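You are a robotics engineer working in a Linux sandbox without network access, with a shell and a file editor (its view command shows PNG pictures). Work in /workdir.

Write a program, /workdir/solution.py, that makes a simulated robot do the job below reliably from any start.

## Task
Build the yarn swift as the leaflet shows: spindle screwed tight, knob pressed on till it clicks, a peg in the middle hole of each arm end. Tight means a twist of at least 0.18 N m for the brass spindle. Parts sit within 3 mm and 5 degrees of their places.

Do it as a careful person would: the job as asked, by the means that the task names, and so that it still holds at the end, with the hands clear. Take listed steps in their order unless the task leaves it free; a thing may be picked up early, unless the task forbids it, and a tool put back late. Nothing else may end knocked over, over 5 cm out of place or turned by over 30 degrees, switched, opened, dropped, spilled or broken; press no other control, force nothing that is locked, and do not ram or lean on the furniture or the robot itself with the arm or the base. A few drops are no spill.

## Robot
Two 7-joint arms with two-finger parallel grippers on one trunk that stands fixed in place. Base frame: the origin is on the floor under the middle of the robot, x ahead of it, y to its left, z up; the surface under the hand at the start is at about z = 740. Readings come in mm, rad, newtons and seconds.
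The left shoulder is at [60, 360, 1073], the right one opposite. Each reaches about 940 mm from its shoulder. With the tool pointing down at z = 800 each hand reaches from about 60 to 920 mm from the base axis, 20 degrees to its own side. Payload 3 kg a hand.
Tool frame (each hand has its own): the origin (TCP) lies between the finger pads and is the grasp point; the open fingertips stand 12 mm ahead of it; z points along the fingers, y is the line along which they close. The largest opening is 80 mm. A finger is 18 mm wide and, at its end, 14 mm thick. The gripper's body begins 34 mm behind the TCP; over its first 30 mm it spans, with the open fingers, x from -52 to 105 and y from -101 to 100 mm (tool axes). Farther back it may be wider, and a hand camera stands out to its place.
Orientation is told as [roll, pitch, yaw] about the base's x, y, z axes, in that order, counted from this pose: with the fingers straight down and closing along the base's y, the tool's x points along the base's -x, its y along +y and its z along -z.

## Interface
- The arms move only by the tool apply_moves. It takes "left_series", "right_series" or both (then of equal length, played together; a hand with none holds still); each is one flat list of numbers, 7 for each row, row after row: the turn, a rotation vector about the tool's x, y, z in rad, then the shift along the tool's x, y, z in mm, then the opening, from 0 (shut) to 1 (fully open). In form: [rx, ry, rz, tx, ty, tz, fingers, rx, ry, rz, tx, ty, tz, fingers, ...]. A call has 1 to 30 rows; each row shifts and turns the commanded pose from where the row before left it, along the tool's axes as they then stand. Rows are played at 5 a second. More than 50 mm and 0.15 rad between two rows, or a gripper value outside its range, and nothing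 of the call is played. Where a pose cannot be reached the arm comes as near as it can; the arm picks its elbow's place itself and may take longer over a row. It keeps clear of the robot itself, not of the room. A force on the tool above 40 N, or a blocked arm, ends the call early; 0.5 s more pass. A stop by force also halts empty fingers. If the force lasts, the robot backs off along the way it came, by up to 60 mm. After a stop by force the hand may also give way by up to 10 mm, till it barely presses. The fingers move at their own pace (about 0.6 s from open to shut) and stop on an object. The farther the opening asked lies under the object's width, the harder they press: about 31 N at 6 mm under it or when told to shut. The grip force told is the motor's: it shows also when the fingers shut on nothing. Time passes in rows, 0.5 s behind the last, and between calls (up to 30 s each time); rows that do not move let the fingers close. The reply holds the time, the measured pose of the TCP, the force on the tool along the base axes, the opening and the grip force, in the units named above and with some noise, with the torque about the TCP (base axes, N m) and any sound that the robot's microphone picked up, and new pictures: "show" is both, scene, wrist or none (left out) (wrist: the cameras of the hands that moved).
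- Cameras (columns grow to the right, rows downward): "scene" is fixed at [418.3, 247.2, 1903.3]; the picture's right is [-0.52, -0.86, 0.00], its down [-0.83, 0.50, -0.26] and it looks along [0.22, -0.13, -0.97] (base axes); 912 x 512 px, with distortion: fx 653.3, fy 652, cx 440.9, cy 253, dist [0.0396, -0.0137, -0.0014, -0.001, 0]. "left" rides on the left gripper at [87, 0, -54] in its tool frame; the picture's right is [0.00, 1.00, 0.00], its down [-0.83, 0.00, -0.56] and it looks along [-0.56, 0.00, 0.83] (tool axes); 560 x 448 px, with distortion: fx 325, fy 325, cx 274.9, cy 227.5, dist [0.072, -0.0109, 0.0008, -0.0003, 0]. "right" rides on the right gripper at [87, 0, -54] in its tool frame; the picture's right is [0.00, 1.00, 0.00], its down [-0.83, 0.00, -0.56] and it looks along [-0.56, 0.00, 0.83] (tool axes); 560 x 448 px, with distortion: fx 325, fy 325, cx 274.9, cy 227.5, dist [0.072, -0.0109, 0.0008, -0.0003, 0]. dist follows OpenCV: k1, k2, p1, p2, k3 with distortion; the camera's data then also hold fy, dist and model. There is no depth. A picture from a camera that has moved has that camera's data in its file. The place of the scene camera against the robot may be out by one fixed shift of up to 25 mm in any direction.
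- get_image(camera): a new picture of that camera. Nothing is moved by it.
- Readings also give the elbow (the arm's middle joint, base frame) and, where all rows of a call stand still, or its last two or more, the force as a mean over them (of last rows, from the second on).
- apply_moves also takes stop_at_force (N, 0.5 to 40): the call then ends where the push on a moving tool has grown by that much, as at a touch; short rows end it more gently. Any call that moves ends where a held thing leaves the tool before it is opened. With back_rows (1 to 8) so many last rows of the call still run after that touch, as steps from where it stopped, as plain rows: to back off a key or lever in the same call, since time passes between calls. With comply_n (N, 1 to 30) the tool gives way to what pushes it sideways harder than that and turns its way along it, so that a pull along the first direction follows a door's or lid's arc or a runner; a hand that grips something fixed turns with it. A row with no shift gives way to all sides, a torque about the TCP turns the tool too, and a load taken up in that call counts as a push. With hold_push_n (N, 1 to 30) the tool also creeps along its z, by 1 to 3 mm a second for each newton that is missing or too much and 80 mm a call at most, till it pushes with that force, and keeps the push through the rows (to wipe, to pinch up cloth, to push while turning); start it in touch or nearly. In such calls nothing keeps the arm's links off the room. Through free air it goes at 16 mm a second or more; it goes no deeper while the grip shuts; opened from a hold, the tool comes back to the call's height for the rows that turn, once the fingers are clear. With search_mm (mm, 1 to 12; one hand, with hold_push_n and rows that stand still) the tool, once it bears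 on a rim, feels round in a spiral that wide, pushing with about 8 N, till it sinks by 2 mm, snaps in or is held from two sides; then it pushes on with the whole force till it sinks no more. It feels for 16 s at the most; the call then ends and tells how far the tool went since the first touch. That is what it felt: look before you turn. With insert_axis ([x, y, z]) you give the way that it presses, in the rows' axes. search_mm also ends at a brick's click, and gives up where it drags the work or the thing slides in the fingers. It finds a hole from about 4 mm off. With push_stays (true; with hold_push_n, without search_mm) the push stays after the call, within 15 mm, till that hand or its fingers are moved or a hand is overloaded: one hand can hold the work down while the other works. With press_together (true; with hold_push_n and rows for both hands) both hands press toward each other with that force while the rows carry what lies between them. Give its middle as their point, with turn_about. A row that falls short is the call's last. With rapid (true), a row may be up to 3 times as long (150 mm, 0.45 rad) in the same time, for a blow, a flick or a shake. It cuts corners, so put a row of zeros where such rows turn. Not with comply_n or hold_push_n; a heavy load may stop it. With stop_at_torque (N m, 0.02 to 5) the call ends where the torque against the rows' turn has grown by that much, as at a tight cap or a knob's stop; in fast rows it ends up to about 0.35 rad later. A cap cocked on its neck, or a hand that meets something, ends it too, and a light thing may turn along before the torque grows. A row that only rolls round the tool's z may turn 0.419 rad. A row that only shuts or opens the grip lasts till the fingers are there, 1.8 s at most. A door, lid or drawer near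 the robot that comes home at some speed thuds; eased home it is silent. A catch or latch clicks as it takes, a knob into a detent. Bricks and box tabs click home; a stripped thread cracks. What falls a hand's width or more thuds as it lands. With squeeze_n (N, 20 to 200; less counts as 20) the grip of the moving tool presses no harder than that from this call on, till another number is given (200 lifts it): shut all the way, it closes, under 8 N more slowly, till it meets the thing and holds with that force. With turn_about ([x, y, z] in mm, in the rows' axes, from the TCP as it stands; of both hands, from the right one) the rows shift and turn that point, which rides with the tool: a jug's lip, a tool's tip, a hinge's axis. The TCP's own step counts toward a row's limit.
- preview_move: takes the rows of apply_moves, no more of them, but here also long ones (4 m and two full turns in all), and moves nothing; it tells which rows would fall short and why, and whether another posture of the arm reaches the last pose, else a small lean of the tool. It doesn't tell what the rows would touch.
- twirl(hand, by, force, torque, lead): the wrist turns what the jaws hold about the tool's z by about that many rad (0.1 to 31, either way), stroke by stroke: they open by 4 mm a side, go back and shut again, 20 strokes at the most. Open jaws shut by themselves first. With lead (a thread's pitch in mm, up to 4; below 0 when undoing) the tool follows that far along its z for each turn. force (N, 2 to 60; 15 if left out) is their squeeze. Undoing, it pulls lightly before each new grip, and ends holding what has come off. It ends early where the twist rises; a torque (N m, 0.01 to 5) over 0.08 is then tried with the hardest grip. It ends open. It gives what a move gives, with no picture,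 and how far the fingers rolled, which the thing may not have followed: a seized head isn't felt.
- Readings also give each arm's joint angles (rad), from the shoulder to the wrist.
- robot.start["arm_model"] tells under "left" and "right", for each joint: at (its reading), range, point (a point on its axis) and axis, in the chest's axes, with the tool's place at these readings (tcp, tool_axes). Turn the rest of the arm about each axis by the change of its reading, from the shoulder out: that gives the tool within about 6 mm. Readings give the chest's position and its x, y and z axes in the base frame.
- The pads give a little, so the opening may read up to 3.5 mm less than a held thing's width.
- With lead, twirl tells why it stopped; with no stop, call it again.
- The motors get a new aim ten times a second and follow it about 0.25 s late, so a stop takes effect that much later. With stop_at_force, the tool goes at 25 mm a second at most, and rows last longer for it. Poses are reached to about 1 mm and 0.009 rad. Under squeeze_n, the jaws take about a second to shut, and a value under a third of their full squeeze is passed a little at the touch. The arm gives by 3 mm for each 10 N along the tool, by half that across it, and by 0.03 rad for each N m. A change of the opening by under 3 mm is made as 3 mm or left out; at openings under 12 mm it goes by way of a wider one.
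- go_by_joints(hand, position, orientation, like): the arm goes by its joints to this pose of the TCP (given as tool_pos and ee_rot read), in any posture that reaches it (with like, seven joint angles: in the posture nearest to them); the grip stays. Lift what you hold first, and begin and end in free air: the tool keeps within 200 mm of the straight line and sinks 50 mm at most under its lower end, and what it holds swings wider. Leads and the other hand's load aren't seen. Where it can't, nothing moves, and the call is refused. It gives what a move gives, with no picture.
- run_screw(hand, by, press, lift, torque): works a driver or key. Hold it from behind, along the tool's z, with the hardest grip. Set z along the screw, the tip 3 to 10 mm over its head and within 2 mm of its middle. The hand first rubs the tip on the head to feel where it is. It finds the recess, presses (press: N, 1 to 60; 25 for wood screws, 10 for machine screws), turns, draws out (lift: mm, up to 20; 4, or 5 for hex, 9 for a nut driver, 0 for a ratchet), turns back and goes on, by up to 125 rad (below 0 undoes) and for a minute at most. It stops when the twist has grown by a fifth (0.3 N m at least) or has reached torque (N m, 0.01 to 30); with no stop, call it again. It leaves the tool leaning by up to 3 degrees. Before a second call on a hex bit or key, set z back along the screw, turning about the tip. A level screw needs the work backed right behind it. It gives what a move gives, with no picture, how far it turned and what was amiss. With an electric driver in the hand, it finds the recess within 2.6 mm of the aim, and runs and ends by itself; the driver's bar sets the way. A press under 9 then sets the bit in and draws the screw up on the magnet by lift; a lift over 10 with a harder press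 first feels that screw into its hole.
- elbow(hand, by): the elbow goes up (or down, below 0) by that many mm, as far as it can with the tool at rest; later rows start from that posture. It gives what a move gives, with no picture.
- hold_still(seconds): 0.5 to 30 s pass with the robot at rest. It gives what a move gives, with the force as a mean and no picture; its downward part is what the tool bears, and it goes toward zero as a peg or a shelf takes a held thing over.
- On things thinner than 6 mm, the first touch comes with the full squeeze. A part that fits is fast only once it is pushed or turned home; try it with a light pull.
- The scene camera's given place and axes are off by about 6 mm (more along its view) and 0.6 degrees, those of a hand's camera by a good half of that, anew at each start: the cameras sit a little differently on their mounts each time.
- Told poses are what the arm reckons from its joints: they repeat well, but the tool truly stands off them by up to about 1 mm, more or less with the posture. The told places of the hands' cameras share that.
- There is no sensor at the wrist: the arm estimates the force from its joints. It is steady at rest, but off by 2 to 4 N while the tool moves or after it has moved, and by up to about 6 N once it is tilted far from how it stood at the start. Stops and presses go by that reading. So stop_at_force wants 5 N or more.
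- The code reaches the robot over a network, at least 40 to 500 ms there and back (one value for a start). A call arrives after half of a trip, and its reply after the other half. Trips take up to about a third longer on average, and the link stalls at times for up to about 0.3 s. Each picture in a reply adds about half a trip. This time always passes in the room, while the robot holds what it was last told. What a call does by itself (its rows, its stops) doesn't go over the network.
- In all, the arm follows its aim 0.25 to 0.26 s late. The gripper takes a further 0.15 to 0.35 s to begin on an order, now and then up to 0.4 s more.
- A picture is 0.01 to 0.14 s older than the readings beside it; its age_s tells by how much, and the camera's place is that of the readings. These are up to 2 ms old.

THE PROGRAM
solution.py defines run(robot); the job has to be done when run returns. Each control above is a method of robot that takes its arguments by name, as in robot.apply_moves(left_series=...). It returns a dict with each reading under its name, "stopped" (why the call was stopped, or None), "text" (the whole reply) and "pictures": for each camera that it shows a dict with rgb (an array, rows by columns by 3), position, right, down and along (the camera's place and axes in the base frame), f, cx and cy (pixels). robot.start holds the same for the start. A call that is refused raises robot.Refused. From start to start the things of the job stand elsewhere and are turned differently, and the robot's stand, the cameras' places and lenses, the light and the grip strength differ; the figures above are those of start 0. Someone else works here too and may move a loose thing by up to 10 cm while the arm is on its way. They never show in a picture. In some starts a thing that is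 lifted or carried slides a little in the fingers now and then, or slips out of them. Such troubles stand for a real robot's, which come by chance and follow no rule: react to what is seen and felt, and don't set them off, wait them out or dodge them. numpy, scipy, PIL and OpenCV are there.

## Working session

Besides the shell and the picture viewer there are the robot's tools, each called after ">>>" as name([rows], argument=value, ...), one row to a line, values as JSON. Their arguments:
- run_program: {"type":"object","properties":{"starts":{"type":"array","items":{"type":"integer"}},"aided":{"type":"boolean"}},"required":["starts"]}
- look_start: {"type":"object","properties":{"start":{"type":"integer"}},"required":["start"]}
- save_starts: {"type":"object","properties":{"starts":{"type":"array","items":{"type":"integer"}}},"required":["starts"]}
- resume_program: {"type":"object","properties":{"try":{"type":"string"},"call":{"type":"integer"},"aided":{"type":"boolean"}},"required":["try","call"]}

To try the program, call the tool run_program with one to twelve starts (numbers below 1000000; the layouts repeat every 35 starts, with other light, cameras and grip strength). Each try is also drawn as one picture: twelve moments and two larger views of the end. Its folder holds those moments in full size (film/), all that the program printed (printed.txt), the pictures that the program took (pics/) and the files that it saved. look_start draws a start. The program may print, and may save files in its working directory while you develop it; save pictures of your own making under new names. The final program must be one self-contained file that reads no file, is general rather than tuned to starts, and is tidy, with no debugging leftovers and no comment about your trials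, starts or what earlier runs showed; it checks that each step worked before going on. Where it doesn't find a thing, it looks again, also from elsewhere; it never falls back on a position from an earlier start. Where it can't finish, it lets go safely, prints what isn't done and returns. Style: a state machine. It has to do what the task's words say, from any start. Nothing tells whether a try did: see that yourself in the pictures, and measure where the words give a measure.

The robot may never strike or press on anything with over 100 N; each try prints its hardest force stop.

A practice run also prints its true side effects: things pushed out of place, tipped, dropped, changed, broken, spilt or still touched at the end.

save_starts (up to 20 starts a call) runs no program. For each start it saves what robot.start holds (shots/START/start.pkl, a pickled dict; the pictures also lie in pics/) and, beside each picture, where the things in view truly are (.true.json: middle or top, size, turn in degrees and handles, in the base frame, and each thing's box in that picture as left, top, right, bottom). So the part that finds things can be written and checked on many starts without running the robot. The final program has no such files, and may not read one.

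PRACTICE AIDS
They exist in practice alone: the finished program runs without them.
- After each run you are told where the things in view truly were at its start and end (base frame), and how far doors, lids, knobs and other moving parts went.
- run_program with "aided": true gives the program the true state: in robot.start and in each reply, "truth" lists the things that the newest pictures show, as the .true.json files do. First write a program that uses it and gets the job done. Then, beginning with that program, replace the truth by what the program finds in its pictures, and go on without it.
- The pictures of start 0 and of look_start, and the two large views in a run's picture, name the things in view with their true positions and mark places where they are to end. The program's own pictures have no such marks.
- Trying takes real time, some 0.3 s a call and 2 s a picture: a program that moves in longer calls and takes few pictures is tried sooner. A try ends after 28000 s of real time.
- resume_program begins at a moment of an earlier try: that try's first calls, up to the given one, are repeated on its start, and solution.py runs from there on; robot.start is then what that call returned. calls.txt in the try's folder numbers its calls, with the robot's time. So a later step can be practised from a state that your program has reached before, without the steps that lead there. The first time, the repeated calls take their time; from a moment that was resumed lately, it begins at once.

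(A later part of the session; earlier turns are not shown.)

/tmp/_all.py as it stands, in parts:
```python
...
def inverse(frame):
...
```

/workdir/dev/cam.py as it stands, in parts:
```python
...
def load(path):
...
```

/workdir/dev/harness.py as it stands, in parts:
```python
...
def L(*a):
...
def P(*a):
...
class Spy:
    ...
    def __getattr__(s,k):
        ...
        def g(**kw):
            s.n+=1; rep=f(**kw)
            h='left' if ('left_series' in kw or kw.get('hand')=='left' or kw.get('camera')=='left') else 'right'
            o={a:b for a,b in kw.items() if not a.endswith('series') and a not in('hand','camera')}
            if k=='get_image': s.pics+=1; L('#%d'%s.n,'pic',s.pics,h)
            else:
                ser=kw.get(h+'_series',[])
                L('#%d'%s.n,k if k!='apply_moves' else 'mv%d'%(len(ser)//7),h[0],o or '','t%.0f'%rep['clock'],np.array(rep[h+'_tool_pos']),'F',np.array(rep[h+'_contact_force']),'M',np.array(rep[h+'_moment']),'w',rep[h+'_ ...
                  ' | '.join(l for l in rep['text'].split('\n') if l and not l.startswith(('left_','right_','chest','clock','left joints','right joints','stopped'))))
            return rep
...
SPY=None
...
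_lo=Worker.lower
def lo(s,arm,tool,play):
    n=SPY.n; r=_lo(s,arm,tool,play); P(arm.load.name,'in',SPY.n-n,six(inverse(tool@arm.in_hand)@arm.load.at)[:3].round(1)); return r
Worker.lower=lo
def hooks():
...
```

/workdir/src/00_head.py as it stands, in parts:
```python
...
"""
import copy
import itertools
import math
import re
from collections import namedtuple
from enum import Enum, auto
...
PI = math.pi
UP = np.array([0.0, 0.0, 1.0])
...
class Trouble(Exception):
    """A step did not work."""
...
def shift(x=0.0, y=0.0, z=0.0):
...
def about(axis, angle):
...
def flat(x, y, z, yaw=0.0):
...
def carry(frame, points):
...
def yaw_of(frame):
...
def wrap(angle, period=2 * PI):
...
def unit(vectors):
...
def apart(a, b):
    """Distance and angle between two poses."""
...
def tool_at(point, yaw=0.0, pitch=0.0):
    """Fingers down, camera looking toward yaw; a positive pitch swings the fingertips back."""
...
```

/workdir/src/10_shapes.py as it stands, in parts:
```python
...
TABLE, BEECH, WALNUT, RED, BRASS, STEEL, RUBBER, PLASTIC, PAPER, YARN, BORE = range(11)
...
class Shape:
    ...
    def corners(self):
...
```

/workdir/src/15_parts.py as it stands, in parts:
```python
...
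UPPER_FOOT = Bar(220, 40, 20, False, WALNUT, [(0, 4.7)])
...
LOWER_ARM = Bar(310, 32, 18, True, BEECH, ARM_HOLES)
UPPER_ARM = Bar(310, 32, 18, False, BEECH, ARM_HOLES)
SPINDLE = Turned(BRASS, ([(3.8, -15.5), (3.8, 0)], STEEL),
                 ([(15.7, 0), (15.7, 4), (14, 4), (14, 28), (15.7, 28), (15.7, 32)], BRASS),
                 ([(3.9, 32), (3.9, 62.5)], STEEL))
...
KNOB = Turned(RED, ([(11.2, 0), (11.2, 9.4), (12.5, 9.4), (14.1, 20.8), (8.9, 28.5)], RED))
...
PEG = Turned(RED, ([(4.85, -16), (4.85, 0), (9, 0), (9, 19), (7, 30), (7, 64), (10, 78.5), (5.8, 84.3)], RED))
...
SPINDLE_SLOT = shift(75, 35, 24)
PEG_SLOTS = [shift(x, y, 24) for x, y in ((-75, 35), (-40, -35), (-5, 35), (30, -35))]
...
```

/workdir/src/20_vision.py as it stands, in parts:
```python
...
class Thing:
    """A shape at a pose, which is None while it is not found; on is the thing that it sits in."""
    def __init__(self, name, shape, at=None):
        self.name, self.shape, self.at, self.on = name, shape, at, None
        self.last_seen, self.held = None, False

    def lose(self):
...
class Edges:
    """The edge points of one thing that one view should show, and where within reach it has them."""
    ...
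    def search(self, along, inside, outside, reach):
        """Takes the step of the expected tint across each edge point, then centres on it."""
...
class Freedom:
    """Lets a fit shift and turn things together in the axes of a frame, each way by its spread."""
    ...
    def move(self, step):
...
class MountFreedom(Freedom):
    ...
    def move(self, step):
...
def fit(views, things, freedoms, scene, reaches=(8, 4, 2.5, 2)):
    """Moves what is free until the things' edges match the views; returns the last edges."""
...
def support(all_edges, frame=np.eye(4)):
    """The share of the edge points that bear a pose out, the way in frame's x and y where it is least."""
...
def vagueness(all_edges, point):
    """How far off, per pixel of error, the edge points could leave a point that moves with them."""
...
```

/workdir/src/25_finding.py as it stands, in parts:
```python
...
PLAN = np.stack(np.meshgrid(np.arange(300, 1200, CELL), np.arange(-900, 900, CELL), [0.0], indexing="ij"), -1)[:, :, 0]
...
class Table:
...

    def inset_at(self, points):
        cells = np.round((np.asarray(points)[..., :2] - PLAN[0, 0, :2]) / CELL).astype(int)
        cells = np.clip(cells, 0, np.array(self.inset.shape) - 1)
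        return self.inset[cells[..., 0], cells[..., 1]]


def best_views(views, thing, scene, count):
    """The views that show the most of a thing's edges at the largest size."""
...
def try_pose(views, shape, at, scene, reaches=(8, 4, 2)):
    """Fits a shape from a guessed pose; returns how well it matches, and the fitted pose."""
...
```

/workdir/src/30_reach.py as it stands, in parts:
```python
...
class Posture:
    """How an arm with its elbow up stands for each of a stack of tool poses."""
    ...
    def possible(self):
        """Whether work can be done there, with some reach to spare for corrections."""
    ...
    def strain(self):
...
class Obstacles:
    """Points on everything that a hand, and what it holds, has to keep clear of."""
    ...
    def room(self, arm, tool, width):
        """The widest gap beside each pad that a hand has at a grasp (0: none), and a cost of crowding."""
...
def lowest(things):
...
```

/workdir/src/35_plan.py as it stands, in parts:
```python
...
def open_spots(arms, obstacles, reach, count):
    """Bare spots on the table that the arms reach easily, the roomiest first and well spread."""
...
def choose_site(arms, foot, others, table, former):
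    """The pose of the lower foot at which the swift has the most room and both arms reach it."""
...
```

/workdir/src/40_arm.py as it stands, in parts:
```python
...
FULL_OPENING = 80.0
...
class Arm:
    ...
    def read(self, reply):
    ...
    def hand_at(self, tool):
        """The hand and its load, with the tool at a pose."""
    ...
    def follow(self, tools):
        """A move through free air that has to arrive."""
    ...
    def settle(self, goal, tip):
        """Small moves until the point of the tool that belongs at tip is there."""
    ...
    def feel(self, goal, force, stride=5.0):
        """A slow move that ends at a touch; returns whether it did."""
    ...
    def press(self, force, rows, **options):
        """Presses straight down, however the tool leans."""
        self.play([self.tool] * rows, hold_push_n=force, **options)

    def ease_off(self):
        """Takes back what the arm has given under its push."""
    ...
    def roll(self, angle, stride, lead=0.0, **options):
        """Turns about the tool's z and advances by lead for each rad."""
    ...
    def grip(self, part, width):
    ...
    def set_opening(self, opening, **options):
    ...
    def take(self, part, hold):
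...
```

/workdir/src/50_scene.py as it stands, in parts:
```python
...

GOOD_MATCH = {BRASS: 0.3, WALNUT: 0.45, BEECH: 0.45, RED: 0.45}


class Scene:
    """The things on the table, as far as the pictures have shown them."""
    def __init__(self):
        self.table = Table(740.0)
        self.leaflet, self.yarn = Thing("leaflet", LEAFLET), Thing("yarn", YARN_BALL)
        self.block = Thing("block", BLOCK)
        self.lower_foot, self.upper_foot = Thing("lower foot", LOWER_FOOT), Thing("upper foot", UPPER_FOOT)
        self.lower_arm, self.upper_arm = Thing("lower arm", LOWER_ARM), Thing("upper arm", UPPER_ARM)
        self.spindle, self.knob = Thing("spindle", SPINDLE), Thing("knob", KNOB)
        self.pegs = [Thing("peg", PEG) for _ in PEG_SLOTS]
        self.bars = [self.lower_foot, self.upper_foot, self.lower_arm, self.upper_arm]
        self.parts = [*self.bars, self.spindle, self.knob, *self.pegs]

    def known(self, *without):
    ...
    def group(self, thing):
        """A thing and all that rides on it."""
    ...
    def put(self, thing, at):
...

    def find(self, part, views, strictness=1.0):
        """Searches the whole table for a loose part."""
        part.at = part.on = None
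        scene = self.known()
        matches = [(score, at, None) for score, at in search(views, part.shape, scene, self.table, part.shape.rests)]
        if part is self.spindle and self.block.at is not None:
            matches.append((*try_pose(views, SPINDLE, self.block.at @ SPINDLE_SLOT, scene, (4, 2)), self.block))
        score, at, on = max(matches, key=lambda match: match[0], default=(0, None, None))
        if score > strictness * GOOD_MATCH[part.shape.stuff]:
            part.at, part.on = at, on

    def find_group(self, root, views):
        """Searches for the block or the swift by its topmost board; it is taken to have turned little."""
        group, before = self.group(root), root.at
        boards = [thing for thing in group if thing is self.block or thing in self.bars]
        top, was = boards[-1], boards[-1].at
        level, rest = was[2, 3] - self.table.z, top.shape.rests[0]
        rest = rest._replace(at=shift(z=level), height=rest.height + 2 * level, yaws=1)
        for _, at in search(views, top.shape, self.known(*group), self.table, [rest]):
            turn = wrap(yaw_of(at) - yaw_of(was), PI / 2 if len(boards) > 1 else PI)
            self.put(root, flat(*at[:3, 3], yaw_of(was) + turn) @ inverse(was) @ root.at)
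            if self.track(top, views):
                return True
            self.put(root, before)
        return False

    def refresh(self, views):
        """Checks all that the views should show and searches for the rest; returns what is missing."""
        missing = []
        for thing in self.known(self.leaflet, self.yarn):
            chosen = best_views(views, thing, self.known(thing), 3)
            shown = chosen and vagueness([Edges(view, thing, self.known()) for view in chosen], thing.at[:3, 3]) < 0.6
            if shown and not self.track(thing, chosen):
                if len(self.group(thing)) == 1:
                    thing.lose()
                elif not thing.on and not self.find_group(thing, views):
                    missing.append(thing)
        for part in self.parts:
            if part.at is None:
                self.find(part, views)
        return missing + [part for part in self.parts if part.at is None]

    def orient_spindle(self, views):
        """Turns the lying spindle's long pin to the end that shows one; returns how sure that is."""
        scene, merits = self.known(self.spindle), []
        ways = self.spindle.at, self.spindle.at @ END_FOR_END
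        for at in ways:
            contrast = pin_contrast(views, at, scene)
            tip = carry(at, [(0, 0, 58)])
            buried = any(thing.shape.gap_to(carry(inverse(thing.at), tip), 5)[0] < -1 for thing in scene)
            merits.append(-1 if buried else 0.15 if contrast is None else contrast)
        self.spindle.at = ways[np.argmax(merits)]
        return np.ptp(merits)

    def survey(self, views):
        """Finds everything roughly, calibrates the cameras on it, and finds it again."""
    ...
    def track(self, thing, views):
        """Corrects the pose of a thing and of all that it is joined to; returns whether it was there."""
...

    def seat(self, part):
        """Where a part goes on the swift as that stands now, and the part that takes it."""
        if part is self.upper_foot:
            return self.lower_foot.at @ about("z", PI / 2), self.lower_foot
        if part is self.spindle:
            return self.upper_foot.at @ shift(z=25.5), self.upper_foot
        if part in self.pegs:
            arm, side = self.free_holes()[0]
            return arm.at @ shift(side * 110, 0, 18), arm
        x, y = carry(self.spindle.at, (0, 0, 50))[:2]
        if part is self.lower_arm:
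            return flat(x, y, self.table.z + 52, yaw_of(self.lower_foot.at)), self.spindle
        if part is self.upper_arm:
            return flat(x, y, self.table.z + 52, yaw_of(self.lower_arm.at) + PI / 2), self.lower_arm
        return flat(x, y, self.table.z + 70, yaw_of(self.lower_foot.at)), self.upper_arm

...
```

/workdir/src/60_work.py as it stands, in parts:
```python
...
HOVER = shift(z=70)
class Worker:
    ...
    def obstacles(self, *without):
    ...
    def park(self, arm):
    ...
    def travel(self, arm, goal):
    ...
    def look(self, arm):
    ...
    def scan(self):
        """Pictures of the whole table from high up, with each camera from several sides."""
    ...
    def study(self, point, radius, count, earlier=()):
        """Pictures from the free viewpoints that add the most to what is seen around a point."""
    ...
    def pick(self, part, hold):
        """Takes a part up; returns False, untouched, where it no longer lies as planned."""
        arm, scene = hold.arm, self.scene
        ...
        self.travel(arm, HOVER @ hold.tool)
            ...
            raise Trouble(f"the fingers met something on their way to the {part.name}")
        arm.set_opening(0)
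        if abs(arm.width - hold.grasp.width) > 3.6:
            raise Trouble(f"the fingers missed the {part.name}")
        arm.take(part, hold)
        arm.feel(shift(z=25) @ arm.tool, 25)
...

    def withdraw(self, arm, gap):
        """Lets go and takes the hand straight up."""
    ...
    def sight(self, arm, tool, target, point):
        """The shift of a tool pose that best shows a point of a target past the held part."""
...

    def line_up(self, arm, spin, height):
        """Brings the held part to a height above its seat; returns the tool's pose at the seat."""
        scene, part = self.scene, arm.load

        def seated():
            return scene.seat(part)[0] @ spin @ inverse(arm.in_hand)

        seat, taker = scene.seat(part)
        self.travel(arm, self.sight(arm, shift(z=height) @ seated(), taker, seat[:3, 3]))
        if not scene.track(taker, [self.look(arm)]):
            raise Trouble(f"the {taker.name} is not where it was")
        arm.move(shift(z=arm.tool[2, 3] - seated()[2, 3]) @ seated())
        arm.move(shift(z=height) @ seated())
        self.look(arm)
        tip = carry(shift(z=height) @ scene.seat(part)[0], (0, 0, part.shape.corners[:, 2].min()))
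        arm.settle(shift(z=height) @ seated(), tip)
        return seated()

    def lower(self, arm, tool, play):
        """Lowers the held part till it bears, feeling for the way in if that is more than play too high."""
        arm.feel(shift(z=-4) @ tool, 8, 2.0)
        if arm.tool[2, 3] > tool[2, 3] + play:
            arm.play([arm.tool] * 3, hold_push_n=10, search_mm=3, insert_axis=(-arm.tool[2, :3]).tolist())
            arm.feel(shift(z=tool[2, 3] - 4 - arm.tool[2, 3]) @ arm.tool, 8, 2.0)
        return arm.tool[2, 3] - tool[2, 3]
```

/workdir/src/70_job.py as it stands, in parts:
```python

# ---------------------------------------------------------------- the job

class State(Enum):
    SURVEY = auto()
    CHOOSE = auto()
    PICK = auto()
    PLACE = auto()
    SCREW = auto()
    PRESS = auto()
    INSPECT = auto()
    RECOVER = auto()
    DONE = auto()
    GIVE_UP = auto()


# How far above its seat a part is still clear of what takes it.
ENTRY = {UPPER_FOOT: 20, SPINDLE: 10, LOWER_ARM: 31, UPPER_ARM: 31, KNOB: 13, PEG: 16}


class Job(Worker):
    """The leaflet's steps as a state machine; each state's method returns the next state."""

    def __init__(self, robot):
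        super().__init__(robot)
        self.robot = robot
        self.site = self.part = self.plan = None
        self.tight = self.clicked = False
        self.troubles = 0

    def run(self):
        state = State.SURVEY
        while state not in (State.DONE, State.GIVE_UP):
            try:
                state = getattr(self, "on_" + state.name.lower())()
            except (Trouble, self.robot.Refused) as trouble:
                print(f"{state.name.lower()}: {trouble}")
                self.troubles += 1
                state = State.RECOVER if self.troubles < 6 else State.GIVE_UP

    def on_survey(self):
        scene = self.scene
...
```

```bash
cd /workdir && python - <<'EOF'
def sub(path, old, new, count=1):
    s=open(path).read(); assert old in s, (path, old[:60]); open(path,'w').write(s.replace(old,new,count))
def between(path, a, b, new):
    s=open(path).read(); i=s.index(a); j=s.index(b,i) if b else len(s); open(path,'w').write(s[:i]+new+s[j:])
sub('src/40_arm.py','''        self.play([self.tool] * rows, hold_push_n=force, **options)''','''        self.play([self.tool] * rows, hold_push_n=force, insert_axis=(-self.tool[2, :3]).tolist(), **options)''')
S='src/50_scene.py'
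sub(S,'''        self.parts = [*self.bars, self.spindle, self.knob, *self.pegs]
''','''        self.parts = [self.lower_foot, self.upper_foot, self.spindle, self.lower_arm, self.upper_arm, self.knob, *self.pegs]
        self.turned = 0.0
''')
sub(S,'''GOOD_MATCH = {BRASS: 0.3, WALNUT: 0.45, BEECH: 0.45, RED: 0.45}
''','''GOOD_MATCH = {BRASS: 0.3, WALNUT: 0.45, BEECH: 0.45, RED: 0.45}
PITCH = 1.25
LEAD = PITCH / (2 * PI)
''')
between(S,'    def find(self, part','    def orient_spindle','''    def find(self, part, views, strictness=1.0):
        """Searches for a part on the whole table, and where it may sit in something."""
        part.at = part.on = None
        scene, needed = self.known(), strictness * GOOD_MATCH[part.shape.stuff]
        matches = [(score, at, None) for score, at in search(views, part.shape, scene, self.table, part.shape.rests)]
        for seat, taker in self.seats(part) + self.slots(part):
            score, at = try_pose(best_views(views, Thing("trial", part.shape, seat), scene, 4), part.shape, seat, scene, (4, 2))
            if apart(seat, at)[0] < 2.5 and score > needed:
                matches.append((score + 0.15, at, taker))
        score, at, on = max(matches, key=lambda match: match[0], default=(0, None, None))
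        if score > needed:
            part.at, part.on = at, on

    def top_board(self, root):
        """What best shows where a stack stands."""
        return [root, *(thing for thing in self.group(root) if thing in self.bars)][-1]

    def find_group(self, root, views):
        """Searches for the block or the swift by its topmost board; it is taken to have turned little."""
        top, before = self.top_board(root), root.at
        was, rest = top.at, top.shape.rests[0]
        level = was[2, 3] - self.table.z
        rest = rest._replace(at=shift(z=level), height=rest.height + 2 * level, yaws=1)
        turns = (0, PI / 2) if top in (self.upper_foot, self.upper_arm) else (0,)
        for (_, at), turn in itertools.product(search(views, top.shape, self.known(*self.group(root)), self.table, [rest]), turns):
            yaw = yaw_of(was) + wrap(yaw_of(at) + turn - yaw_of(was), PI)
            self.put(root, flat(*at[:3, 3], yaw) @ inverse(was) @ before)
            if abs(yaw - yaw_of(was)) < PI / (2 * len(turns)) and self.track(top, views):
                return True
        self.put(root, before)
        return False

    def check(self, thing, views):
        """Whether a thing is where it should be; None where the views cannot tell."""
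        chosen = best_views(views, thing, self.known(thing), 3)
        if chosen and vagueness([Edges(view, thing, self.known()) for view in chosen], thing.at[:3, 3]) < 0.6:
            return self.track(thing, chosen)
        return None

    def refresh(self, views):
        """Checks all that the views should show and searches for the rest; returns what is missing."""
        missing = []
        for root in [thing for thing in self.known(self.leaflet, self.yarn) if not thing.on]:
            top = self.top_board(root)
            if self.check(top, views) is False:
                if root in self.parts and len(self.group(root)) == 1:
                    root.lose()
                elif not self.find_group(root, views):
                    missing.append(root)
                    continue
            for rider in self.group(top)[1:]:
                if self.check(rider, views) is False:
                    rider.lose()
        for part in self.parts:
            if part.at is None:
                self.find(part, views)
        return missing + [part for part in self.parts if part.at is None]

''')
between(S,'    def seat(self, part)',None,'''    def swift(self):
        return self.group(self.lower_foot)

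    def seats(self, part):
        """Where a part can go on the swift as that stands now, each with the part that takes it."""
        swift = self.swift()
        below = self.knob if part in self.pegs else self.parts[self.parts.index(part) - 1]
        if part is self.lower_foot or below not in swift or below.at is None or below.held:
            return []
        if part is self.upper_foot:
            return [(below.at @ about("z", PI / 2), below)]
        if part is self.spindle:
            return [(below.at @ shift(z=max(25.5 - LEAD * self.turned, 20)), below)]
        if part in self.pegs:
            holes = [(arm.at @ shift(side * 110, 0, 18), arm) for arm in (self.lower_arm, self.upper_arm) for side in (1, -1)]
            return sorted(self.vacant(holes), key=lambda hole: -hole[0][0, 3])
        x, y = carry(self.spindle.at, (0, 0, 50))[:2]
        yaw = yaw_of(self.lower_arm.at) + PI / 2 if part is self.upper_arm else yaw_of(self.lower_foot.at)
        return [(flat(x, y, self.table.z + (74 if part is self.knob else 52), yaw), below)]

    def slots(self, part):
        """Where a part may stand in the block."""
        slots = PEG_SLOTS if part in self.pegs else [SPINDLE_SLOT] if part is self.spindle else []
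        return [] if self.block.at is None else self.vacant([(self.block.at @ slot, self.block) for slot in slots])

    def vacant(self, holes):
        return [hole for hole in holes if all(apart(hole[0], peg.at)[0] > 10 for peg in self.pegs if peg.on)]

    def track_load(self, arm, view):
        """Corrects how a part sits in the fingers; it may have slid down and swung in them."""
        part, before, matches = arm.load, arm.load.at, []
        closing = unit(arm.tool[:3, 1] * (1, 1, 0))
        frame = flat(*arm.tool[:3, 3], math.atan2(-closing[0], closing[1]))
        slack = 1.0 if isinstance(part.shape, Bar) else 0.2
        tries = [(0, (0.5 * slack, 0.7, 0.3, 0.003, 0.004, 0.003), (5, 3, 2), 0)]
        tries += [(drop, (2 * slack, 0.7, 3, 0.01, 0.1, 0.01), (16, 8, 4, 2.5), 0.1) for drop in (0, 5, 10)]
        for drop, spread, reaches, doubt in tries:
            if not matches or max(match[0] for match in matches) < 0.75:
                part.at = shift(z=-drop) @ before
                all_edges = fit([view], [part], [Freedom([part], spread, frame)], [*self.known(), part], reaches)
                matches.append((support(all_edges, view.at) - doubt, part.at))
        score, at = max(matches, key=lambda match: match[0])
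        part.at = at if score > 0.25 else before
        arm.take(part, arm.hold)
        return score
''')
W='src/60_work.py'
sub(W,'''        arm.set_opening(0)
        if abs(arm.width - hold.grasp.width) > 3.6:
            raise Trouble(f"the fingers missed the {part.name}")
        arm.take(part, hold)''','''        arm.grip(part, hold.grasp.width)
        arm.take(part, hold)''')
between(W,'    def line_up',None,'''    def line_up(self, arm, spin, height):
        """Brings the held part to a height above its seat; returns the tool's pose at the seat."""
        scene, part = self.scene, arm.load

        def seated():
            return scene.seats(part)[0][0] @ spin @ inverse(arm.in_hand)

        seat, taker = scene.seats(part)[0]
        self.travel(arm, self.sight(arm, shift(z=height) @ seated(), taker, seat[:3, 3]))
        if not scene.track(taker, [self.look(arm)]):
            raise Trouble(f"the {taker.name} is not where it was")
        arm.move(shift(z=arm.tool[2, 3] - seated()[2, 3]) @ seated())
        arm.move(shift(z=height) @ seated())
        self.look(arm)
        tip = carry(shift(z=height) @ scene.seats(part)[0][0], (0, 0, part.shape.corners[:, 2].min()))
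        arm.settle(shift(z=height) @ seated(), tip)
        return seated()

    def lower(self, arm, tool, play, beyond=4.0):
        """Lowers the held part till it bears, feeling for the way in if that is more than play too high."""
        arm.feel(shift(z=-beyond) @ tool, 8, 2.0)
        if arm.tool[2, 3] > tool[2, 3] + play:
            arm.press(10, 3, search_mm=3)
            arm.feel(shift(z=tool[2, 3] - beyond - arm.tool[2, 3]) @ arm.tool, 8, 2.0)
        return arm.tool[2, 3] - tool[2, 3]

    def widest_swing(self, point, width, obstacles):
        """The arm that can roll the farthest with its fingers down around a point: arm, first pose, angle."""
        swings = []
        for arm in self.arms:
            middle = tool_at(point) @ about("z", -Posture(arm, tool_at(point)).roll[0])
            tools = [middle @ about("z", roll) for roll in np.arange(arm.roll_range[0] + 0.3, arm.roll_range[1] - 0.3, 0.2)]
            posture = Posture(arm, [*tools, *(HOVER @ tool for tool in tools)])
            clear = posture.possible().reshape(2, -1).all(0) & [obstacles.room(arm, tool, width)[0] >= 6 for tool in tools]
            for usable, run in itertools.groupby(zip(clear, tools), key=lambda pair: pair[0]):
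                run = [tool for _, tool in run]
                if usable and len(run) > 3:
                    swings.append((len(run) - posture.stretch[0] / 50, arm, run[0], 0.2 * (len(run) - 1)))
        if not swings:
            raise Trouble("no hand has room to turn the spindle")
        return max(swings, key=lambda swing: swing[0])[1:]
''')
open('src/70_job.py','w').write('''

# ---------------------------------------------------------------- the job

class State(Enum):
    SURVEY = auto()
    CHOOSE = auto()
    PICK = auto()
    PLACE = auto()
    SCREW = auto()
    PRESS = auto()
    INSPECT = auto()
    RECOVER = auto()
    SEARCH = auto()
    FINISH = auto()
    DONE = auto()


# How far above its seat a part is still clear of what takes it.
ENTRY = {UPPER_FOOT: 20, SPINDLE: 10, LOWER_ARM: 31, UPPER_ARM: 31, KNOB: 10, PEG: 16}
FREE_TURN, MOST_TURN = 22.0, 45.0  # the spindle surely runs free up to the first, and is home before the second
FLANGE = (0, 0, 33)
HOLD_DOWN = 16.0  # keeps the feet from turning along with the spindle
TIGHT_TWIST = 0.24
PATIENCE = 10  # troubles that one step may have


class Job(Worker):
    """The leaflet's steps as a state machine; each state's method returns the next state."""

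    def __init__(self, robot):
        super().__init__(robot)
        self.robot = robot
        self.site = self.part = self.plan = None
        self.tight = self.clicked = self.inspected = False
        self.troubles = Counter()

    def run(self):
        state = State.SURVEY
        while state is not State.DONE:
            try:
                state = getattr(self, "on_" + state.name.lower())()
            except (Trouble, self.robot.Refused) as trouble:
                print(f"{state.name.lower()}: {trouble}")
                step = len(self.scene.swift())
                self.troubles[step] += 1
                state = State.RECOVER if self.troubles[step] < PATIENCE else State.FINISH

    def holder(self):
        return next((arm for arm in self.arms if arm.load), None)

    def on_survey(self):
        scene = self.scene
        views = [arm.first_view for arm in self.arms] + self.scan()
        scene.survey(views)
        spindle = scene.spindle
        point = carry(scene.block.at, (130, 0, 15)) if spindle.at is None else carry(spindle.at, (0, 0, 16))
        close = self.study(point, 45, 2)
        scene.find(spindle, views + close)
        if spindle.at is not None and not spindle.on:
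            scene.orient_spindle(close)
        return State.CHOOSE

    def on_choose(self):
        scene, swift = self.scene, self.scene.swift()
        self.part = scene.lower_foot
        if self.part.at is None:
            return State.SEARCH
        if len(swift) == 1:
            self.site = choose_site(self.arms, self.part, scene.known(self.part), scene.table, self.site)
            if apart(self.site, self.part.at)[0] > 1:
                return State.PICK
        if scene.spindle in swift and not self.tight:
            return State.SCREW
        if scene.knob in swift and not self.clicked:
            return State.PRESS
        self.part = next((part for part in scene.parts if part not in swift), None)
        return State.INSPECT if not self.part else State.SEARCH if self.part.at is None else State.PICK

    def plan_carry(self, held=None):
        scene, part = self.scene, self.part
        goal = self.site if part is scene.lower_foot else scene.seats(part)[0][0]
        site = scene.lower_foot.at if scene.upper_foot.on else self.site
        reserved = [Thing("site", LOWER_ARM, site @ about("z", angle)) for angle in (0, PI / 2)]
        plan = plan_carry(self.arms, part, goal, self.obstacles(part), Obstacles(scene.known(part) + reserved, scene.table), held)
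        if not plan:
            raise Trouble(f"no hand can bring the {part.name} to its place")
        self.plan = (*plan, plan[2] is goal and part is not scene.lower_foot)

    def on_pick(self):
        self.plan_carry()
        if not self.pick(self.part, self.plan[0]):
            return State.CHOOSE
        if self.part is self.scene.spindle:
            self.scene.turned, self.tight = 0.0, False
        return State.PLACE

    def on_place(self):
        scene, part = self.scene, self.part
        _, hold, end, seated = self.plan
        arm, spun = hold.arm, hold.tool @ inverse(hold.grasp.tool)
        taker = None
        if seated:
            spin = inverse(end) @ spun
            self.insert(arm, spin)
            seat, taker = scene.seats(part)[0]
            spun = seat @ spin
        else:
            self.travel(arm, shift(z=30) @ spun @ inverse(arm.in_hand))
            self.look(arm)
            if self.lower(arm, spun @ inverse(arm.in_hand), np.inf) > 4:
                raise Trouble(f"the {part.name} met something on the table")
        self.withdraw(arm, hold.gap)
        part.at, part.on = spun, taker
        view = self.look(arm)
        if not scene.track(part, [view]) or (taker in scene.bars and scene.check(taker, [view]) is False):
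            part.lose()
            raise Trouble(f"the {part.name} is not seen where it was put")
        return State.CHOOSE

    def insert(self, arm, spin):
        """Lowers the held part into its seat; the knob is pressed on as well."""
        part = arm.load
        tool = self.line_up(arm, spin, ENTRY[part.shape] + 4)
        play = 6.5 if part.shape is KNOB else 2.5
        clicks = arm.clicks
        if self.lower(arm, tool, play, 1.5 if part.shape is PEG else 4) > play:
            arm.feel(shift(z=ENTRY[part.shape]) @ arm.tool, 15)
            raise Trouble(f"the {part.name} did not go in")
        if part.shape is KNOB:
            arm.press(26, 10)
            arm.ease_off()
            self.clicked = arm.clicks > clicks

    def on_screw(self):
        scene, spindle = self.scene, self.scene.spindle
        self.part, point = spindle, carry(spindle.at, FLANGE)
        arm, start, swing = self.widest_swing(point, 32, self.obstacles(spindle))

        def first_pose():
            return shift(*carry(spindle.at, FLANGE) - point) @ start

        self.travel(arm, HOVER @ start)
        if not scene.track(spindle, [self.look(arm)]):
            raise Trouble("the spindle is not where it was")
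        arm.opening = 44
        arm.follow([HOVER @ first_pose()] * 3)
        if arm.feel(first_pose(), 10):
            raise Trouble("the fingers met something on their way to the spindle")
        twists = []
        while True:
            arm.grip(spindle, 31.4)
            angle = min(swing, FREE_TURN - scene.turned)
            if angle > 0.4:
                arm.roll(angle, 0.4, LEAD)
            else:
                angle = self.tighten(arm, min(swing, 2.4), twists)
            scene.turned += angle
            spindle.at[2, 3] = scene.seats(spindle)[0][0][2, 3]
            if self.tight or scene.turned > MOST_TURN:
                break
            arm.set_opening(44)
            arm.roll(-angle, 0.4)
            arm.move(first_pose())
        self.withdraw(arm, 6)
        if not self.tight:
            raise Trouble("the spindle does not draw tight")
        spindle.at[2, 3] = scene.table.z + 20
        if not scene.track(scene.upper_foot, [self.look(arm)]):
            raise Trouble("the feet have moved")
        return State.CHOOSE

    def tighten(self, arm, swing, twists):
        """Turns in small steps, holding the work down, until the twist stays high; returns the angle."""
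        angle = 0.0
        while angle < swing - 0.29 and not self.tight and arm.width > 29:
            idle = np.clip(np.median([0, *twists[:-4]]), -0.05, 0.1)
            step = 0.1 if twists and max(twists[-2:]) > idle + 0.16 else 0.3
            arm.roll(step, 0.1, hold_push_n=HOLD_DOWN)
            angle += step
            twists.append(arm.moment[2])
            self.tight = sum(twists[-4:]) / 4 > idle + TIGHT_TWIST
        arm.ease_off()
        return angle

    def on_press(self):
        """Presses the knob home with the shut fingertips."""
        scene, knob = self.scene, self.scene.knob
        self.part, obstacles = knob, self.obstacles(knob)
        tips = [tool_at(carry(knob.at, (0, 0, 28.5 + 12)), yaw) for yaw in np.arange(12) * PI / 6]
        ways = [(Posture(arm, tool).strain()[0], arm, tool) for arm in self.arms for tool in tips
                if Posture(arm, [tool, HOVER @ tool]).possible().all() and obstacles.room(arm, tool, 0)[0]]
        if not ways:
            raise Trouble("no hand can press the knob")
        _, arm, tool = min(ways, key=lambda way: way[0])
        tool = inverse(knob.at) @ tool
        self.travel(arm, HOVER @ knob.at @ tool)
        if not scene.track(scene.upper_arm, [self.look(arm)]):
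            raise Trouble("the swift is not where it was")
        tool, clicks = knob.at @ tool, arm.clicks
        arm.set_opening(0)
        arm.feel(shift(z=-3) @ tool, 8)
        arm.press(30, 10)
        self.clicked = arm.clicks > clicks or arm.tool[2, 3] < tool[2, 3] + 1
        arm.ease_off()
        self.withdraw(arm, 0)
        if not self.clicked:
            raise Trouble("the knob does not click")
        return State.CHOOSE

    def on_inspect(self):
        """Looks at the finished swift from several sides."""
        scene = self.scene
        self.part = scene.lower_foot
        missing = scene.refresh(self.study(carry(scene.lower_foot.at, (0, 0, 70)), 150, 3))
        if missing:
            raise Trouble(f"the {missing[0].name} is not in its place")
        self.inspected = len(scene.swift()) == len(scene.parts)
        return State.FINISH if self.inspected else State.CHOOSE

    def on_recover(self):
        """Frees the hands from what they were at."""
        for arm in self.arms:
            arm.ease_off()
            if arm.load:
                arm.feel(shift(z=30) @ arm.tool, 20)
            elif arm.opening < FULL_OPENING:
                self.withdraw(arm, 5)
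        return State.SEARCH

    def on_search(self):
        """Looks again around the thing last worked on, then farther and farther from it."""
        scene, holder = self.scene, self.holder()
        wanted = scene.lower_foot if holder else self.part
        views, rounds = [], Counter()
        while wanted:
            start = wanted.last_seen if wanted.at is None else wanted.at[:3, 3]
            spots = [start, start, *sorted(scene.table.spots(), key=lambda spot: np.linalg.norm(spot - start))]
            if rounds[wanted] == len(spots):
                raise Trouble(f"the {wanted.name} is not to be seen")
            views += self.study(np.r_[spots[rounds[wanted]][:2], scene.table.z + 20], 130, 2, views)
            rounds[wanted] += 1
            wanted = next((thing for thing in scene.refresh(views) if rounds[thing] < 2 or thing in (scene.lower_foot, self.part)), None)
        if holder:
            self.plan_carry(holder.hold)
            return State.PLACE
        return State.CHOOSE

    def on_finish(self):
        """Lets go safely, clears the hands and tells what is not done."""
        scene = self.scene
        for arm in self.arms:
            with contextlib.suppress(Trouble, self.robot.Refused):
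                if arm.load:
                    self.put_aside(arm)
            with contextlib.suppress(Trouble, self.robot.Refused):
                if arm.opening < FULL_OPENING:
                    self.withdraw(arm, 5)
                self.park(arm)
        undone = [f"a {part.name} is not fitted" for part in scene.parts if part not in scene.swift()]
        undone += ["the spindle is not tight"] * (not self.tight) + ["the knob has not clicked"] * (not self.clicked)
        undone += ["the last check was not passed"] * (not self.inspected)
        print("Not done: " + "; ".join(undone) if undone else "The yarn swift is built.")
        return State.DONE

    def put_aside(self, arm):
        """Lowers the held part onto a bare spot of the table, or failing that where it is."""
        with contextlib.suppress(Trouble):
            for spot in open_spots([arm], self.obstacles(), 160, 1):
                self.travel(arm, shift(*(spot - arm.load.at[:3, 3]) * (1, 1, 0)) @ arm.tool)
        arm.feel(shift(z=self.scene.table.z - lowest(arm.hand_at(arm.tool))) @ arm.tool, 8)


def run(robot):
    Job(robot).run()
''')
sub('src/00_head.py','import copy\n','import contextlib\nimport copy\n')
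sub('src/00_head.py','import namedtuple','import Counter, namedtuple')
sub('src/20_vision.py','self.last_seen, self.held = None, False','self.last_seen, self.held = np.array([700.0, 0.0, 740.0]), False')
sub('src/25_finding.py','''    def inset_at(self''','''    def spots(self):
        """Points spread over the top."""
        spots = PLAN[60::70, 30::75].reshape(-1, 3) + self.z * UP
        return list(spots[self.inset_at(spots) > 0])

    def inset_at(self''')
# harness
H='dev/harness.py'
sub(H,"'w',rep[h+'_gripper_width'],","'w',rep[h+'_gripper_width'],'q',np.array(rep[h+'_joint angles'])[:3],")
sub(H,"def lo(s,arm,tool,play):\n    n=SPY.n; r=_lo(s,arm,tool,play); P(","def lo(s,arm,tool,*a):\n    n=SPY.n; r=_lo(s,arm,tool,*a); L('   LOWER',")
sub(H,"if l and not l.startswith((","if l and not l.startswith(('stops so far',")
open(H,'a').write('''
_ti=Job.tighten
def ti(s,arm,swing,twists):
    n=len(twists); r=_ti(s,arm,swing,twists); L('   TWIST',s.scene.turned+r,np.array(twists[n:]),s.tight); return r
Job.tighten=ti
hooks()
''')
EOF
./mk harness
```

```text
(no output)
```

>>> run_program(starts=[4,5,1,3])

```text
start 4: the program ran to its end; ended at 656 s after 341 calls; force stops 0; side effects: none; picture: runs/022_start4/film.png
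truly, at the start (base frame, mm): 
truly, at the end (base frame, mm): lower foot middle [590.0, 13.0, 750.0], turned 10.0 degrees; upper foot middle [590.0, 14.0, 750.0], turned -79.0 degrees; swift arm middle [591.0, 13.0, 801.0], turned -170.0 degrees; swift arm middle [591.0, 13.0, 801.0], turned -80.0 degrees; yarn peg middle [699.0, 33.0, 844.0], turned -94.0 degrees; yarn peg middle [611.0, -95.0, 844.0], turned -91.0 degrees; yarn peg middle [571.0, 122.0, 844.0], turned -126.0 degrees; yarn peg middle [483.0, -6.0, 844.0], turned -80.0 degrees; brass spindle middle [590.0, 13.0, 783.0], turned -100.0 degrees; top knob middle [590.0, 13.0, 828.0], turned -79.0 degrees; peg block middle [616.0, -281.0, 752.0], turned -118.0 degrees
pick: the upper foot is not where it was
pick: the upper foot slipped out of the fingers
pick: the upper foot slipped out of the fingers
screw: the feet have moved
The yarn swift is built.

start 5: the program ran to its end; ended at 330 s after 143 calls; force stops 0; side effects: none; picture: runs/022_start5/film.png
truly, at the start (base frame, mm): 
truly, at the end (base frame, mm): 
pick: the spindle is not where it was
pick: the spindle is not where it was
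pick: the spindle is not where it was
pick: the spindle is not where it was
pick: the spindle is not where it was
pick: the spindle is not where it was
pick: the spindle is not where it was
pick: the spindle is not where it was
pick: the spindle is not where it was
pick: the spindle is not where it was
Not done: a spindle is not fitted; a lower arm is not fitted; a upper arm is not fitted; a knob is not fitted; a peg is not fitted; a peg is not fitted; a peg is not fitted; a peg is not fitted; the spindle is not tight; the knob has not clicked; the last check was not passed

start 1: the program ran to its end; ended at 67 s after 27 calls; force stops 0; side effects: none; picture: runs/022_start1/film.png
truly, at the start (base frame, mm): 
truly, at the end (base frame, mm): 
survey: the right hand has no clear way
search: the right hand has no clear way
search: the right hand has no clear way
search: the right hand has no clear way
search: the right hand has no clear way
search: the right hand has no clear way
search: the right hand has no clear way
search: the right hand has no clear way
search: the right hand has no clear way
search: the right hand has no clear way
Not done: a upper foot is not fitted; a spindle is not fitted; a lower arm is not fitted; a upper arm is not fitted; a knob is not fitted; a peg is not fitted; a peg is not fitted; a peg is not fitted; a peg is not fitted; the spindle is not tight; the knob has not clicked; the last check was not passed

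start 3: the program ran to its end; ended at 626 s after 346 calls; force stops 0; side effects: none; picture: runs/022_start3/film.png
truly, at the start (base frame, mm): 
truly, at the end (base frame, mm): lower foot middle [589.0, 28.0, 750.0], turned -152.0 degrees; upper foot middle [589.0, 28.0, 750.0], turned -61.0 degrees; swift arm middle [589.0, 28.0, 801.0], turned 27.0 degrees; swift arm middle [589.0, 28.0, 801.0], turned -63.0 degrees; yarn peg middle [687.0, 78.0, 844.0], turned -78.0 degrees; yarn peg middle [638.0, -70.0, 844.0], turned -93.0 degrees; yarn peg middle [540.0, 127.0, 844.0], turned -96.0 degrees; yarn peg middle [491.0, -23.0, 844.0], turned -77.0 degrees; brass spindle middle [589.0, 28.0, 783.0], turned -80.0 degrees; top knob middle [589.0, 28.0, 828.0], turned -50.0 degrees; peg block middle [598.0, -207.0, 752.0], turned -110.0 degrees
place: the upper foot slipped out of the fingers
screw: the feet have moved
The yarn swift is built.
```

```bash
cd /workdir; grep -h "TWIST\|LOWER" runs/022_start[34]/log.txt | cut -c1-150; grep -B4 "!! the feet" runs/022_start3/log.txt | cut -c1-150; echo; grep -B6 -A8 -m1 "!! the spindle" runs/022_start5/log.txt | cut -c1-150;  grep -B6 -m1 "!! " runs/022_start1/log.txt | cut -c1-150; grep -B14 "!! the upper foot slipped" runs/022_start4/log.txt | cut -c1-170 | grep -v "err"
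```

```text
   LOWER lower foot in 1 [-0.3  0.3 -0.3]
   LOWER lower foot in 1 [ 1.3 -0.4 -0.3]
   LOWER upper foot in 1 [ 0.6 -0.1  0. ]
   LOWER spindle in 1 [-0.  -0.2 -2. ]
   TWIST 24.4 [-0.01  0.02 -0.04  0.04 -0.04  0.11  0.01  0.09] False
   TWIST 25.7 [0.16 0.18 0.24 0.04 0.03 0.19 0.29 0.39 0.34] True
   LOWER lower arm in 1 [ 0.1 -0.4 -1.1]
   LOWER upper arm in 1 [-0.3  0.4 -0.6]
   LOWER knob in 1 [ 0.2 -0.7  1. ]
   LOWER peg in 1 [ 0.7  0.1 -2. ]
   LOWER peg in 1 [ 1.2  0.4 -1. ]
   LOWER peg in 1 [ 0.7 -0.2 -1.6]
   LOWER peg in 1 [-0.4  0.6 -1.5]
   LOWER lower foot in 1 [ 1.1 -0.6  0.2]
   LOWER upper foot in 1 [ 0.2 -0.2 -0.2]
   LOWER spindle in 1 [ 0.3  0.1 -3.8]
   TWIST 24.4 [-0.07 -0.02  0.12  0.05  0.    0.02 -0.04 -0.04] False
   TWIST 26.1 [-0.11  0.09  0.1   0.01  0.36  0.38  0.25] True
   LOWER lower arm in 1 [ 0.4 -0.2  0.3]
   LOWER upper arm in 1 [-0.3 -0.3 -0.5]
   LOWER knob in 3 [-0.   0.5  1.6]
   LOWER peg in 1 [ 1.   0.2 -1.4]
   LOWER peg in 1 [ 0.2  0.3 -1.1]
   LOWER peg in 1 [ 0.2  0.1 -0.9]
   LOWER peg in 1 [ 0.2 -0.4 -1. ]
#179 mv3 l  t347 [590.8  28.8 861.7] F [ 0.5  0.1 -0.7] M [-0.16 -0.01 -0.05] w 79.9 q [-1.6  -1.    1.99]  
   err [ 0.7  0.2 -0.5] [ 0.41  0.14 -0.11]
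#180 pic 36 left
   track upper foot False 0.03/100 sup 0.0 vague 0.11 d [0. 0. 0.] [ 0.  0. -0.]
!! the feet have moved

   err [-1.3  -0.96  0.28] [ 0.   -0.23  0.17]
#85 mv30 r  t176 [827.8 -68.4 886.9] F [ 1.8 -0.5 -1.2] M [0.07 0.1  0.  ] w 79.8 q [ 0.49  0.99 -0.2 ]  
#86 mv1 r  t176 [827.8 -68.7 886.7] F [ 2.  -0.6 -1.4] M [0.24 0.11 0.05] w 79.8 q [ 0.49  0.99 -0.2 ]  
   err [-0.55  0.52  1.68] [ 0.32 -0.26  0.13]
#87 pic 26 right
   track spindle False 0.28/92 sup 0.21 vague 0.2 d [0. 0. 0.] [-0.  0.  0.]
!! the spindle is not where it was
== on_recover spindle
== on_search spindle
#88 mv7 r  t179 [809.7 -57.6 958. ] F [ 1.   0.2 -1.8] M [ 0.03 -0.09 -0.14] w 79.8 q [ 0.83  0.91 -0.58]  
   err [ 0.31  0.43 -0.09] [-0.12  0.    0.06]
#89 pic 27 right
#90 mv23 r  t185 [753.9 -68.6 945. ] F [ 1.2 -0.6  0. ] M [ 0.12  0.3  -0.16] w 79.8 q [ 0.88  0.95 -0.79]  
   err [-0.17  0.24  0.3 ] [-0.11  0.23 -0.11]
#91 pic 28 right
#23 pic 9 right
#24 mv12 r  t42 [ 686.2 -163.7  967.3] F [-0.7  1.   0.1] M [-0.12 -0.01 -0.1 ] w 80.1 q [-0.27  0.53  0.6 ]  
   err [-0.44  0.38 -0.45] [-0.13  0.49 -0.04]
#25 pic 10 right
#26 mv12 r  t45 [ 399.3 -395.5 1057.7] F [-1.7  0.4  0.9] M [-0.16 -0.03 -0.05] w 80.1 q [-0.5  -0.7   0.38]  
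   err [-0.5  0.  -2.6] [ 0.17 -0.57  0.23]
!! the right hand has no clear way
   track upper arm True 0.98/283 sup 0.97 vague 0.13 d [ 0.04 -0.34  0.  ] [0.  0.  0.1]
== on_choose upper foot
== on_pick upper foot
   plan upper foot l(34,14|w40 l0 g10 c0) > l(34,14|w40 l0 g6 c1)
#54 mv5 l  t130 [711.6 231.  824. ] F [ 0.  -0.8  0.7] M [0.05 0.01 0.  ] w 80.0 q [ 0.26  0.68 -0.07]  
#55 pic 20 left
   track upper foot True 0.95/100 sup 0.94 vague 0.12 d [-0.22  0.51  0.  ] [ 0.    0.   -0.05]
#56 mv4 l  t132 [712.4 230.6 824.1] F [-0.5 -0.4  0.4] M [-0.11  0.03 -0.12] w 60.0 q [ 0.26  0.68 -0.07]  
#57 mv14 l {'stop_at_force': 10} t136 [712.2 230.4 754.4] F [-0.5  0.4  1.7] M [-0.18  0.01  0.09] w 60.0 q [ 0.27  0.82 -0.08]  
#58 mv1 l  t138 [712.2 230.5 754.4] F [-0.2  0.5  2.1] M [-0.2   0.2   0.07] w 39.8 q [ 0.27  0.82 -0.08]  
#59 mv6 l {'stop_at_force': 25} t140 [712.2 231.  779.9] F [-0.1  0.  -2.2] M [-0.17  0.06  0.  ] w 39.8 q [ 0.27  0.77 -0.08]  
#60 mv3 l  t141 [712.3 230.  823.7] F [ 0.   0.7 -0.8] M [-0.22  0.02 -0.12] w 20.0 q [ 0.27  0.68 -0.08] stopped in row 3 (left hand): the held thing left the tool; the 
!! the upper foot slipped out of the fingers
--
   track lower arm True 0.90/358 sup 0.86 vague 0.09 d [0.1  0.05 0.  ] [0.   0.   0.07]
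   track upper arm True 0.97/436 sup 0.96 vague 0.08 d [0.2  0.07 0.  ] [ 0.    0.   -0.07]
== on_choose upper foot
== on_pick upper foot
   plan upper foot l(34,14|w40 l0 g10 c0) > l(34,14|w40 l0 g6 c1)
#68 mv27 l  t163 [715.6 240.  824.7] F [-0.5  0.2 -0.5] M [-0.14  0.08  0.  ] w 79.6 q [ 0.28  0.68 -0.11]  
#69 pic 23 left
   track upper foot True 0.91/97 sup 0.87 vague 0.12 d [-0.58  0.31  0.  ] [ 0.    0.   -0.03]
#70 mv4 l  t165 [715.  239.9 824.1] F [ 0.4  0.1 -0.1] M [-0.2   0.11 -0.18] w 59.6 q [ 0.28  0.69 -0.11]  
#71 mv14 l {'stop_at_force': 10} t168 [715.1 239.8 754.4] F [ 0.3 -0.5  0.8] M [-0.02 -0.06 -0.05] w 59.6 q [ 0.27  0.83 -0.09]  
#72 mv1 l  t170 [714.9 239.7 753.9] F [ 0.4 -0.7  0.3] M [-0.13  0.11  0.06] w 39.8 q [ 0.27  0.83 -0.09]  
#73 mv6 l {'stop_at_force': 25} t172 [715.  240.3 779.4] F [ 1.2 -0.1 -1.1] M [-0.06  0.02 -0.08] w 29.0 q [ 0.29  0.78 -0.12] stopped in row 6 (left hand): the held thin
!! the upper foot slipped out of the fingers
```

```bash
cd /workdir && python - <<'EOF'
import pickle,numpy as np,cv2
for n in range(35):
    d=pickle.load(open(f'survey/lay{n}.pkl','rb'))
    if n==0: print(type(d), d.keys() if isinstance(d,dict) else len(d))
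    break
d=pickle.load(open('runs/022_start1/scene.pkl','rb')) if False else None
a=cv2.imread('runs/022_start5/o087.jpg'); b=cv2.imread('runs/022_start3/o180.jpg')
cv2.imwrite('/tmp/a.png',np.hstack([a[150:750,200:900],cv2.resize(b,(750,600))]))
EOF
sed -n 1,30p dev/f4.py; grep -B8 "LOWER spindle" runs/022_start4/log.txt | cut -c1-170
```

```text
<class 'dict'> dict_keys(['things', 'mounts', 'table'])
from lib import *
import time,pickle
def views_of(n):
    cams={h:Camera() for h in HANDS}
    fs=sorted(glob.glob(f'/workdir/survey/{n}/*t.png')); fs=fs[2:]+fs[:2]
    return cams,[loadview(f,cams) for f in fs]
def calibrate(V,T,cams,table,reaches):
    lift=Freedom(T,(0,0,20,0,0,0),np.eye(4))
    E=fit(V,T,[sliding(t) for t in T]+[lift]+[MountFreedom(c) for c in cams.values()]+[JitterFreedom(v) for v in V],T,reaches)
    table.z+=lift.moved[2]
    return E
def do(n,verbose=True):
    t0=time.time()
    cams,V=views_of(n); table=Table(740.); table.trace(V)
    for rnd in range(2):
        T=[]; log=[]; O=[]
        if rnd:
            ev=plan_view(V,[v.cover(T0) for v in V],PAPER,table.z)
            x,y,yaw=peaks(np.where(table.inset>0,ev,-0.5),420,30,1)[0]
            lf=Thing('leaflet',LEAFLET,flat(x,y,table.z,wrap(yaw-PI/2,PI))@shift(-15)); fit(V,[lf],[sliding(lf)],T0+[lf],(8,4,2)); O=[lf]
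            ev=plan_view(V,[v.cover(T0+O) for v in V],YARN,table.z+45)
            for x,y,_ in peaks(ev,100,100,1): O.append(Thing('yarn',YARN_BALL,flat(x,y,table.z)))
        for name,shape in [('block',BLOCK),('lower foot',LOWER_FOOT),('upper foot',UPPER_FOOT),('lower arm',LOWER_ARM),('upper arm',UPPER_ARM),('knob',KNOB),('spindle',SPINDLE)][:5+2*rnd]:
            m=search(V,shape,T+O,table,shape.rests)
            if name=='spindle': m=sorted(m+[try_pose(V,shape,T[0].at@SPINDLE_SLOT,T,(4,2))],key=lambda x:-x[0])
            if name=='block':
                m=sorted([(sum(try_pose(V[:4],PEG,p@s,[Thing('b',BLOCK,p)],(6,2))[0] for s in PEG_SLOTS)/4+sc,p) for sc,p in m[:2]],key=lambda x:-x[0])
            if not m: log.append(name+' NONE'); continue
            other=[sc for sc,p in m if apart(p,m[0][1])[0]>10 or apart(p,m[0][1])[1]>0.5]
            log.append('%s %.2f/%.2f'%(name[:1]+name[6:7],m[0][0],other[0] if other else 0))
   load spindle 0.49 d(tool) [-2.83  0.2   0.8 ] [ 0.   -0.21 -0.18]
#116 mv2 r  t252 [592.9  10.4 830.9] F [-2.8 -2.3 -0.3] M [-0.22 -0.47 -0.69] w 7.4 q [ 0.44  1.08 -0.19]  
   err [ 0.44 -0.2  -0.4 ] [-0.   -0.    0.11]
#117 mv2 r  t253 [593.   10.5 831.7] F [-2.8 -2.7 -0.7] M [-0.29 -0.45 -0.79] w 7.4 q [ 0.44  1.08 -0.19]  
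   err [ 0.53 -0.11  0.4 ] [ 0.04  0.04 -0.11]
#118 mv2 r  t254 [591.9  10.7 831.3] F [-2.3 -4.  -0.8] M [-0.22 -0.51 -0.85] w 7.4 q [ 0.44  1.08 -0.19]  
   err [-0.61  0.15  0.  ] [0.   0.   0.06]
#119 mv10 r {'stop_at_force': 8} t257 [592.9  10.6 813.5] F [-1.2 -0.5  2.5] M [-0.61 -0.37 -0.32] w 7.4 q [ 0.43  1.12 -0.18]  
   LOWER spindle in 1 [ 0.3  0.1 -3.8]
```

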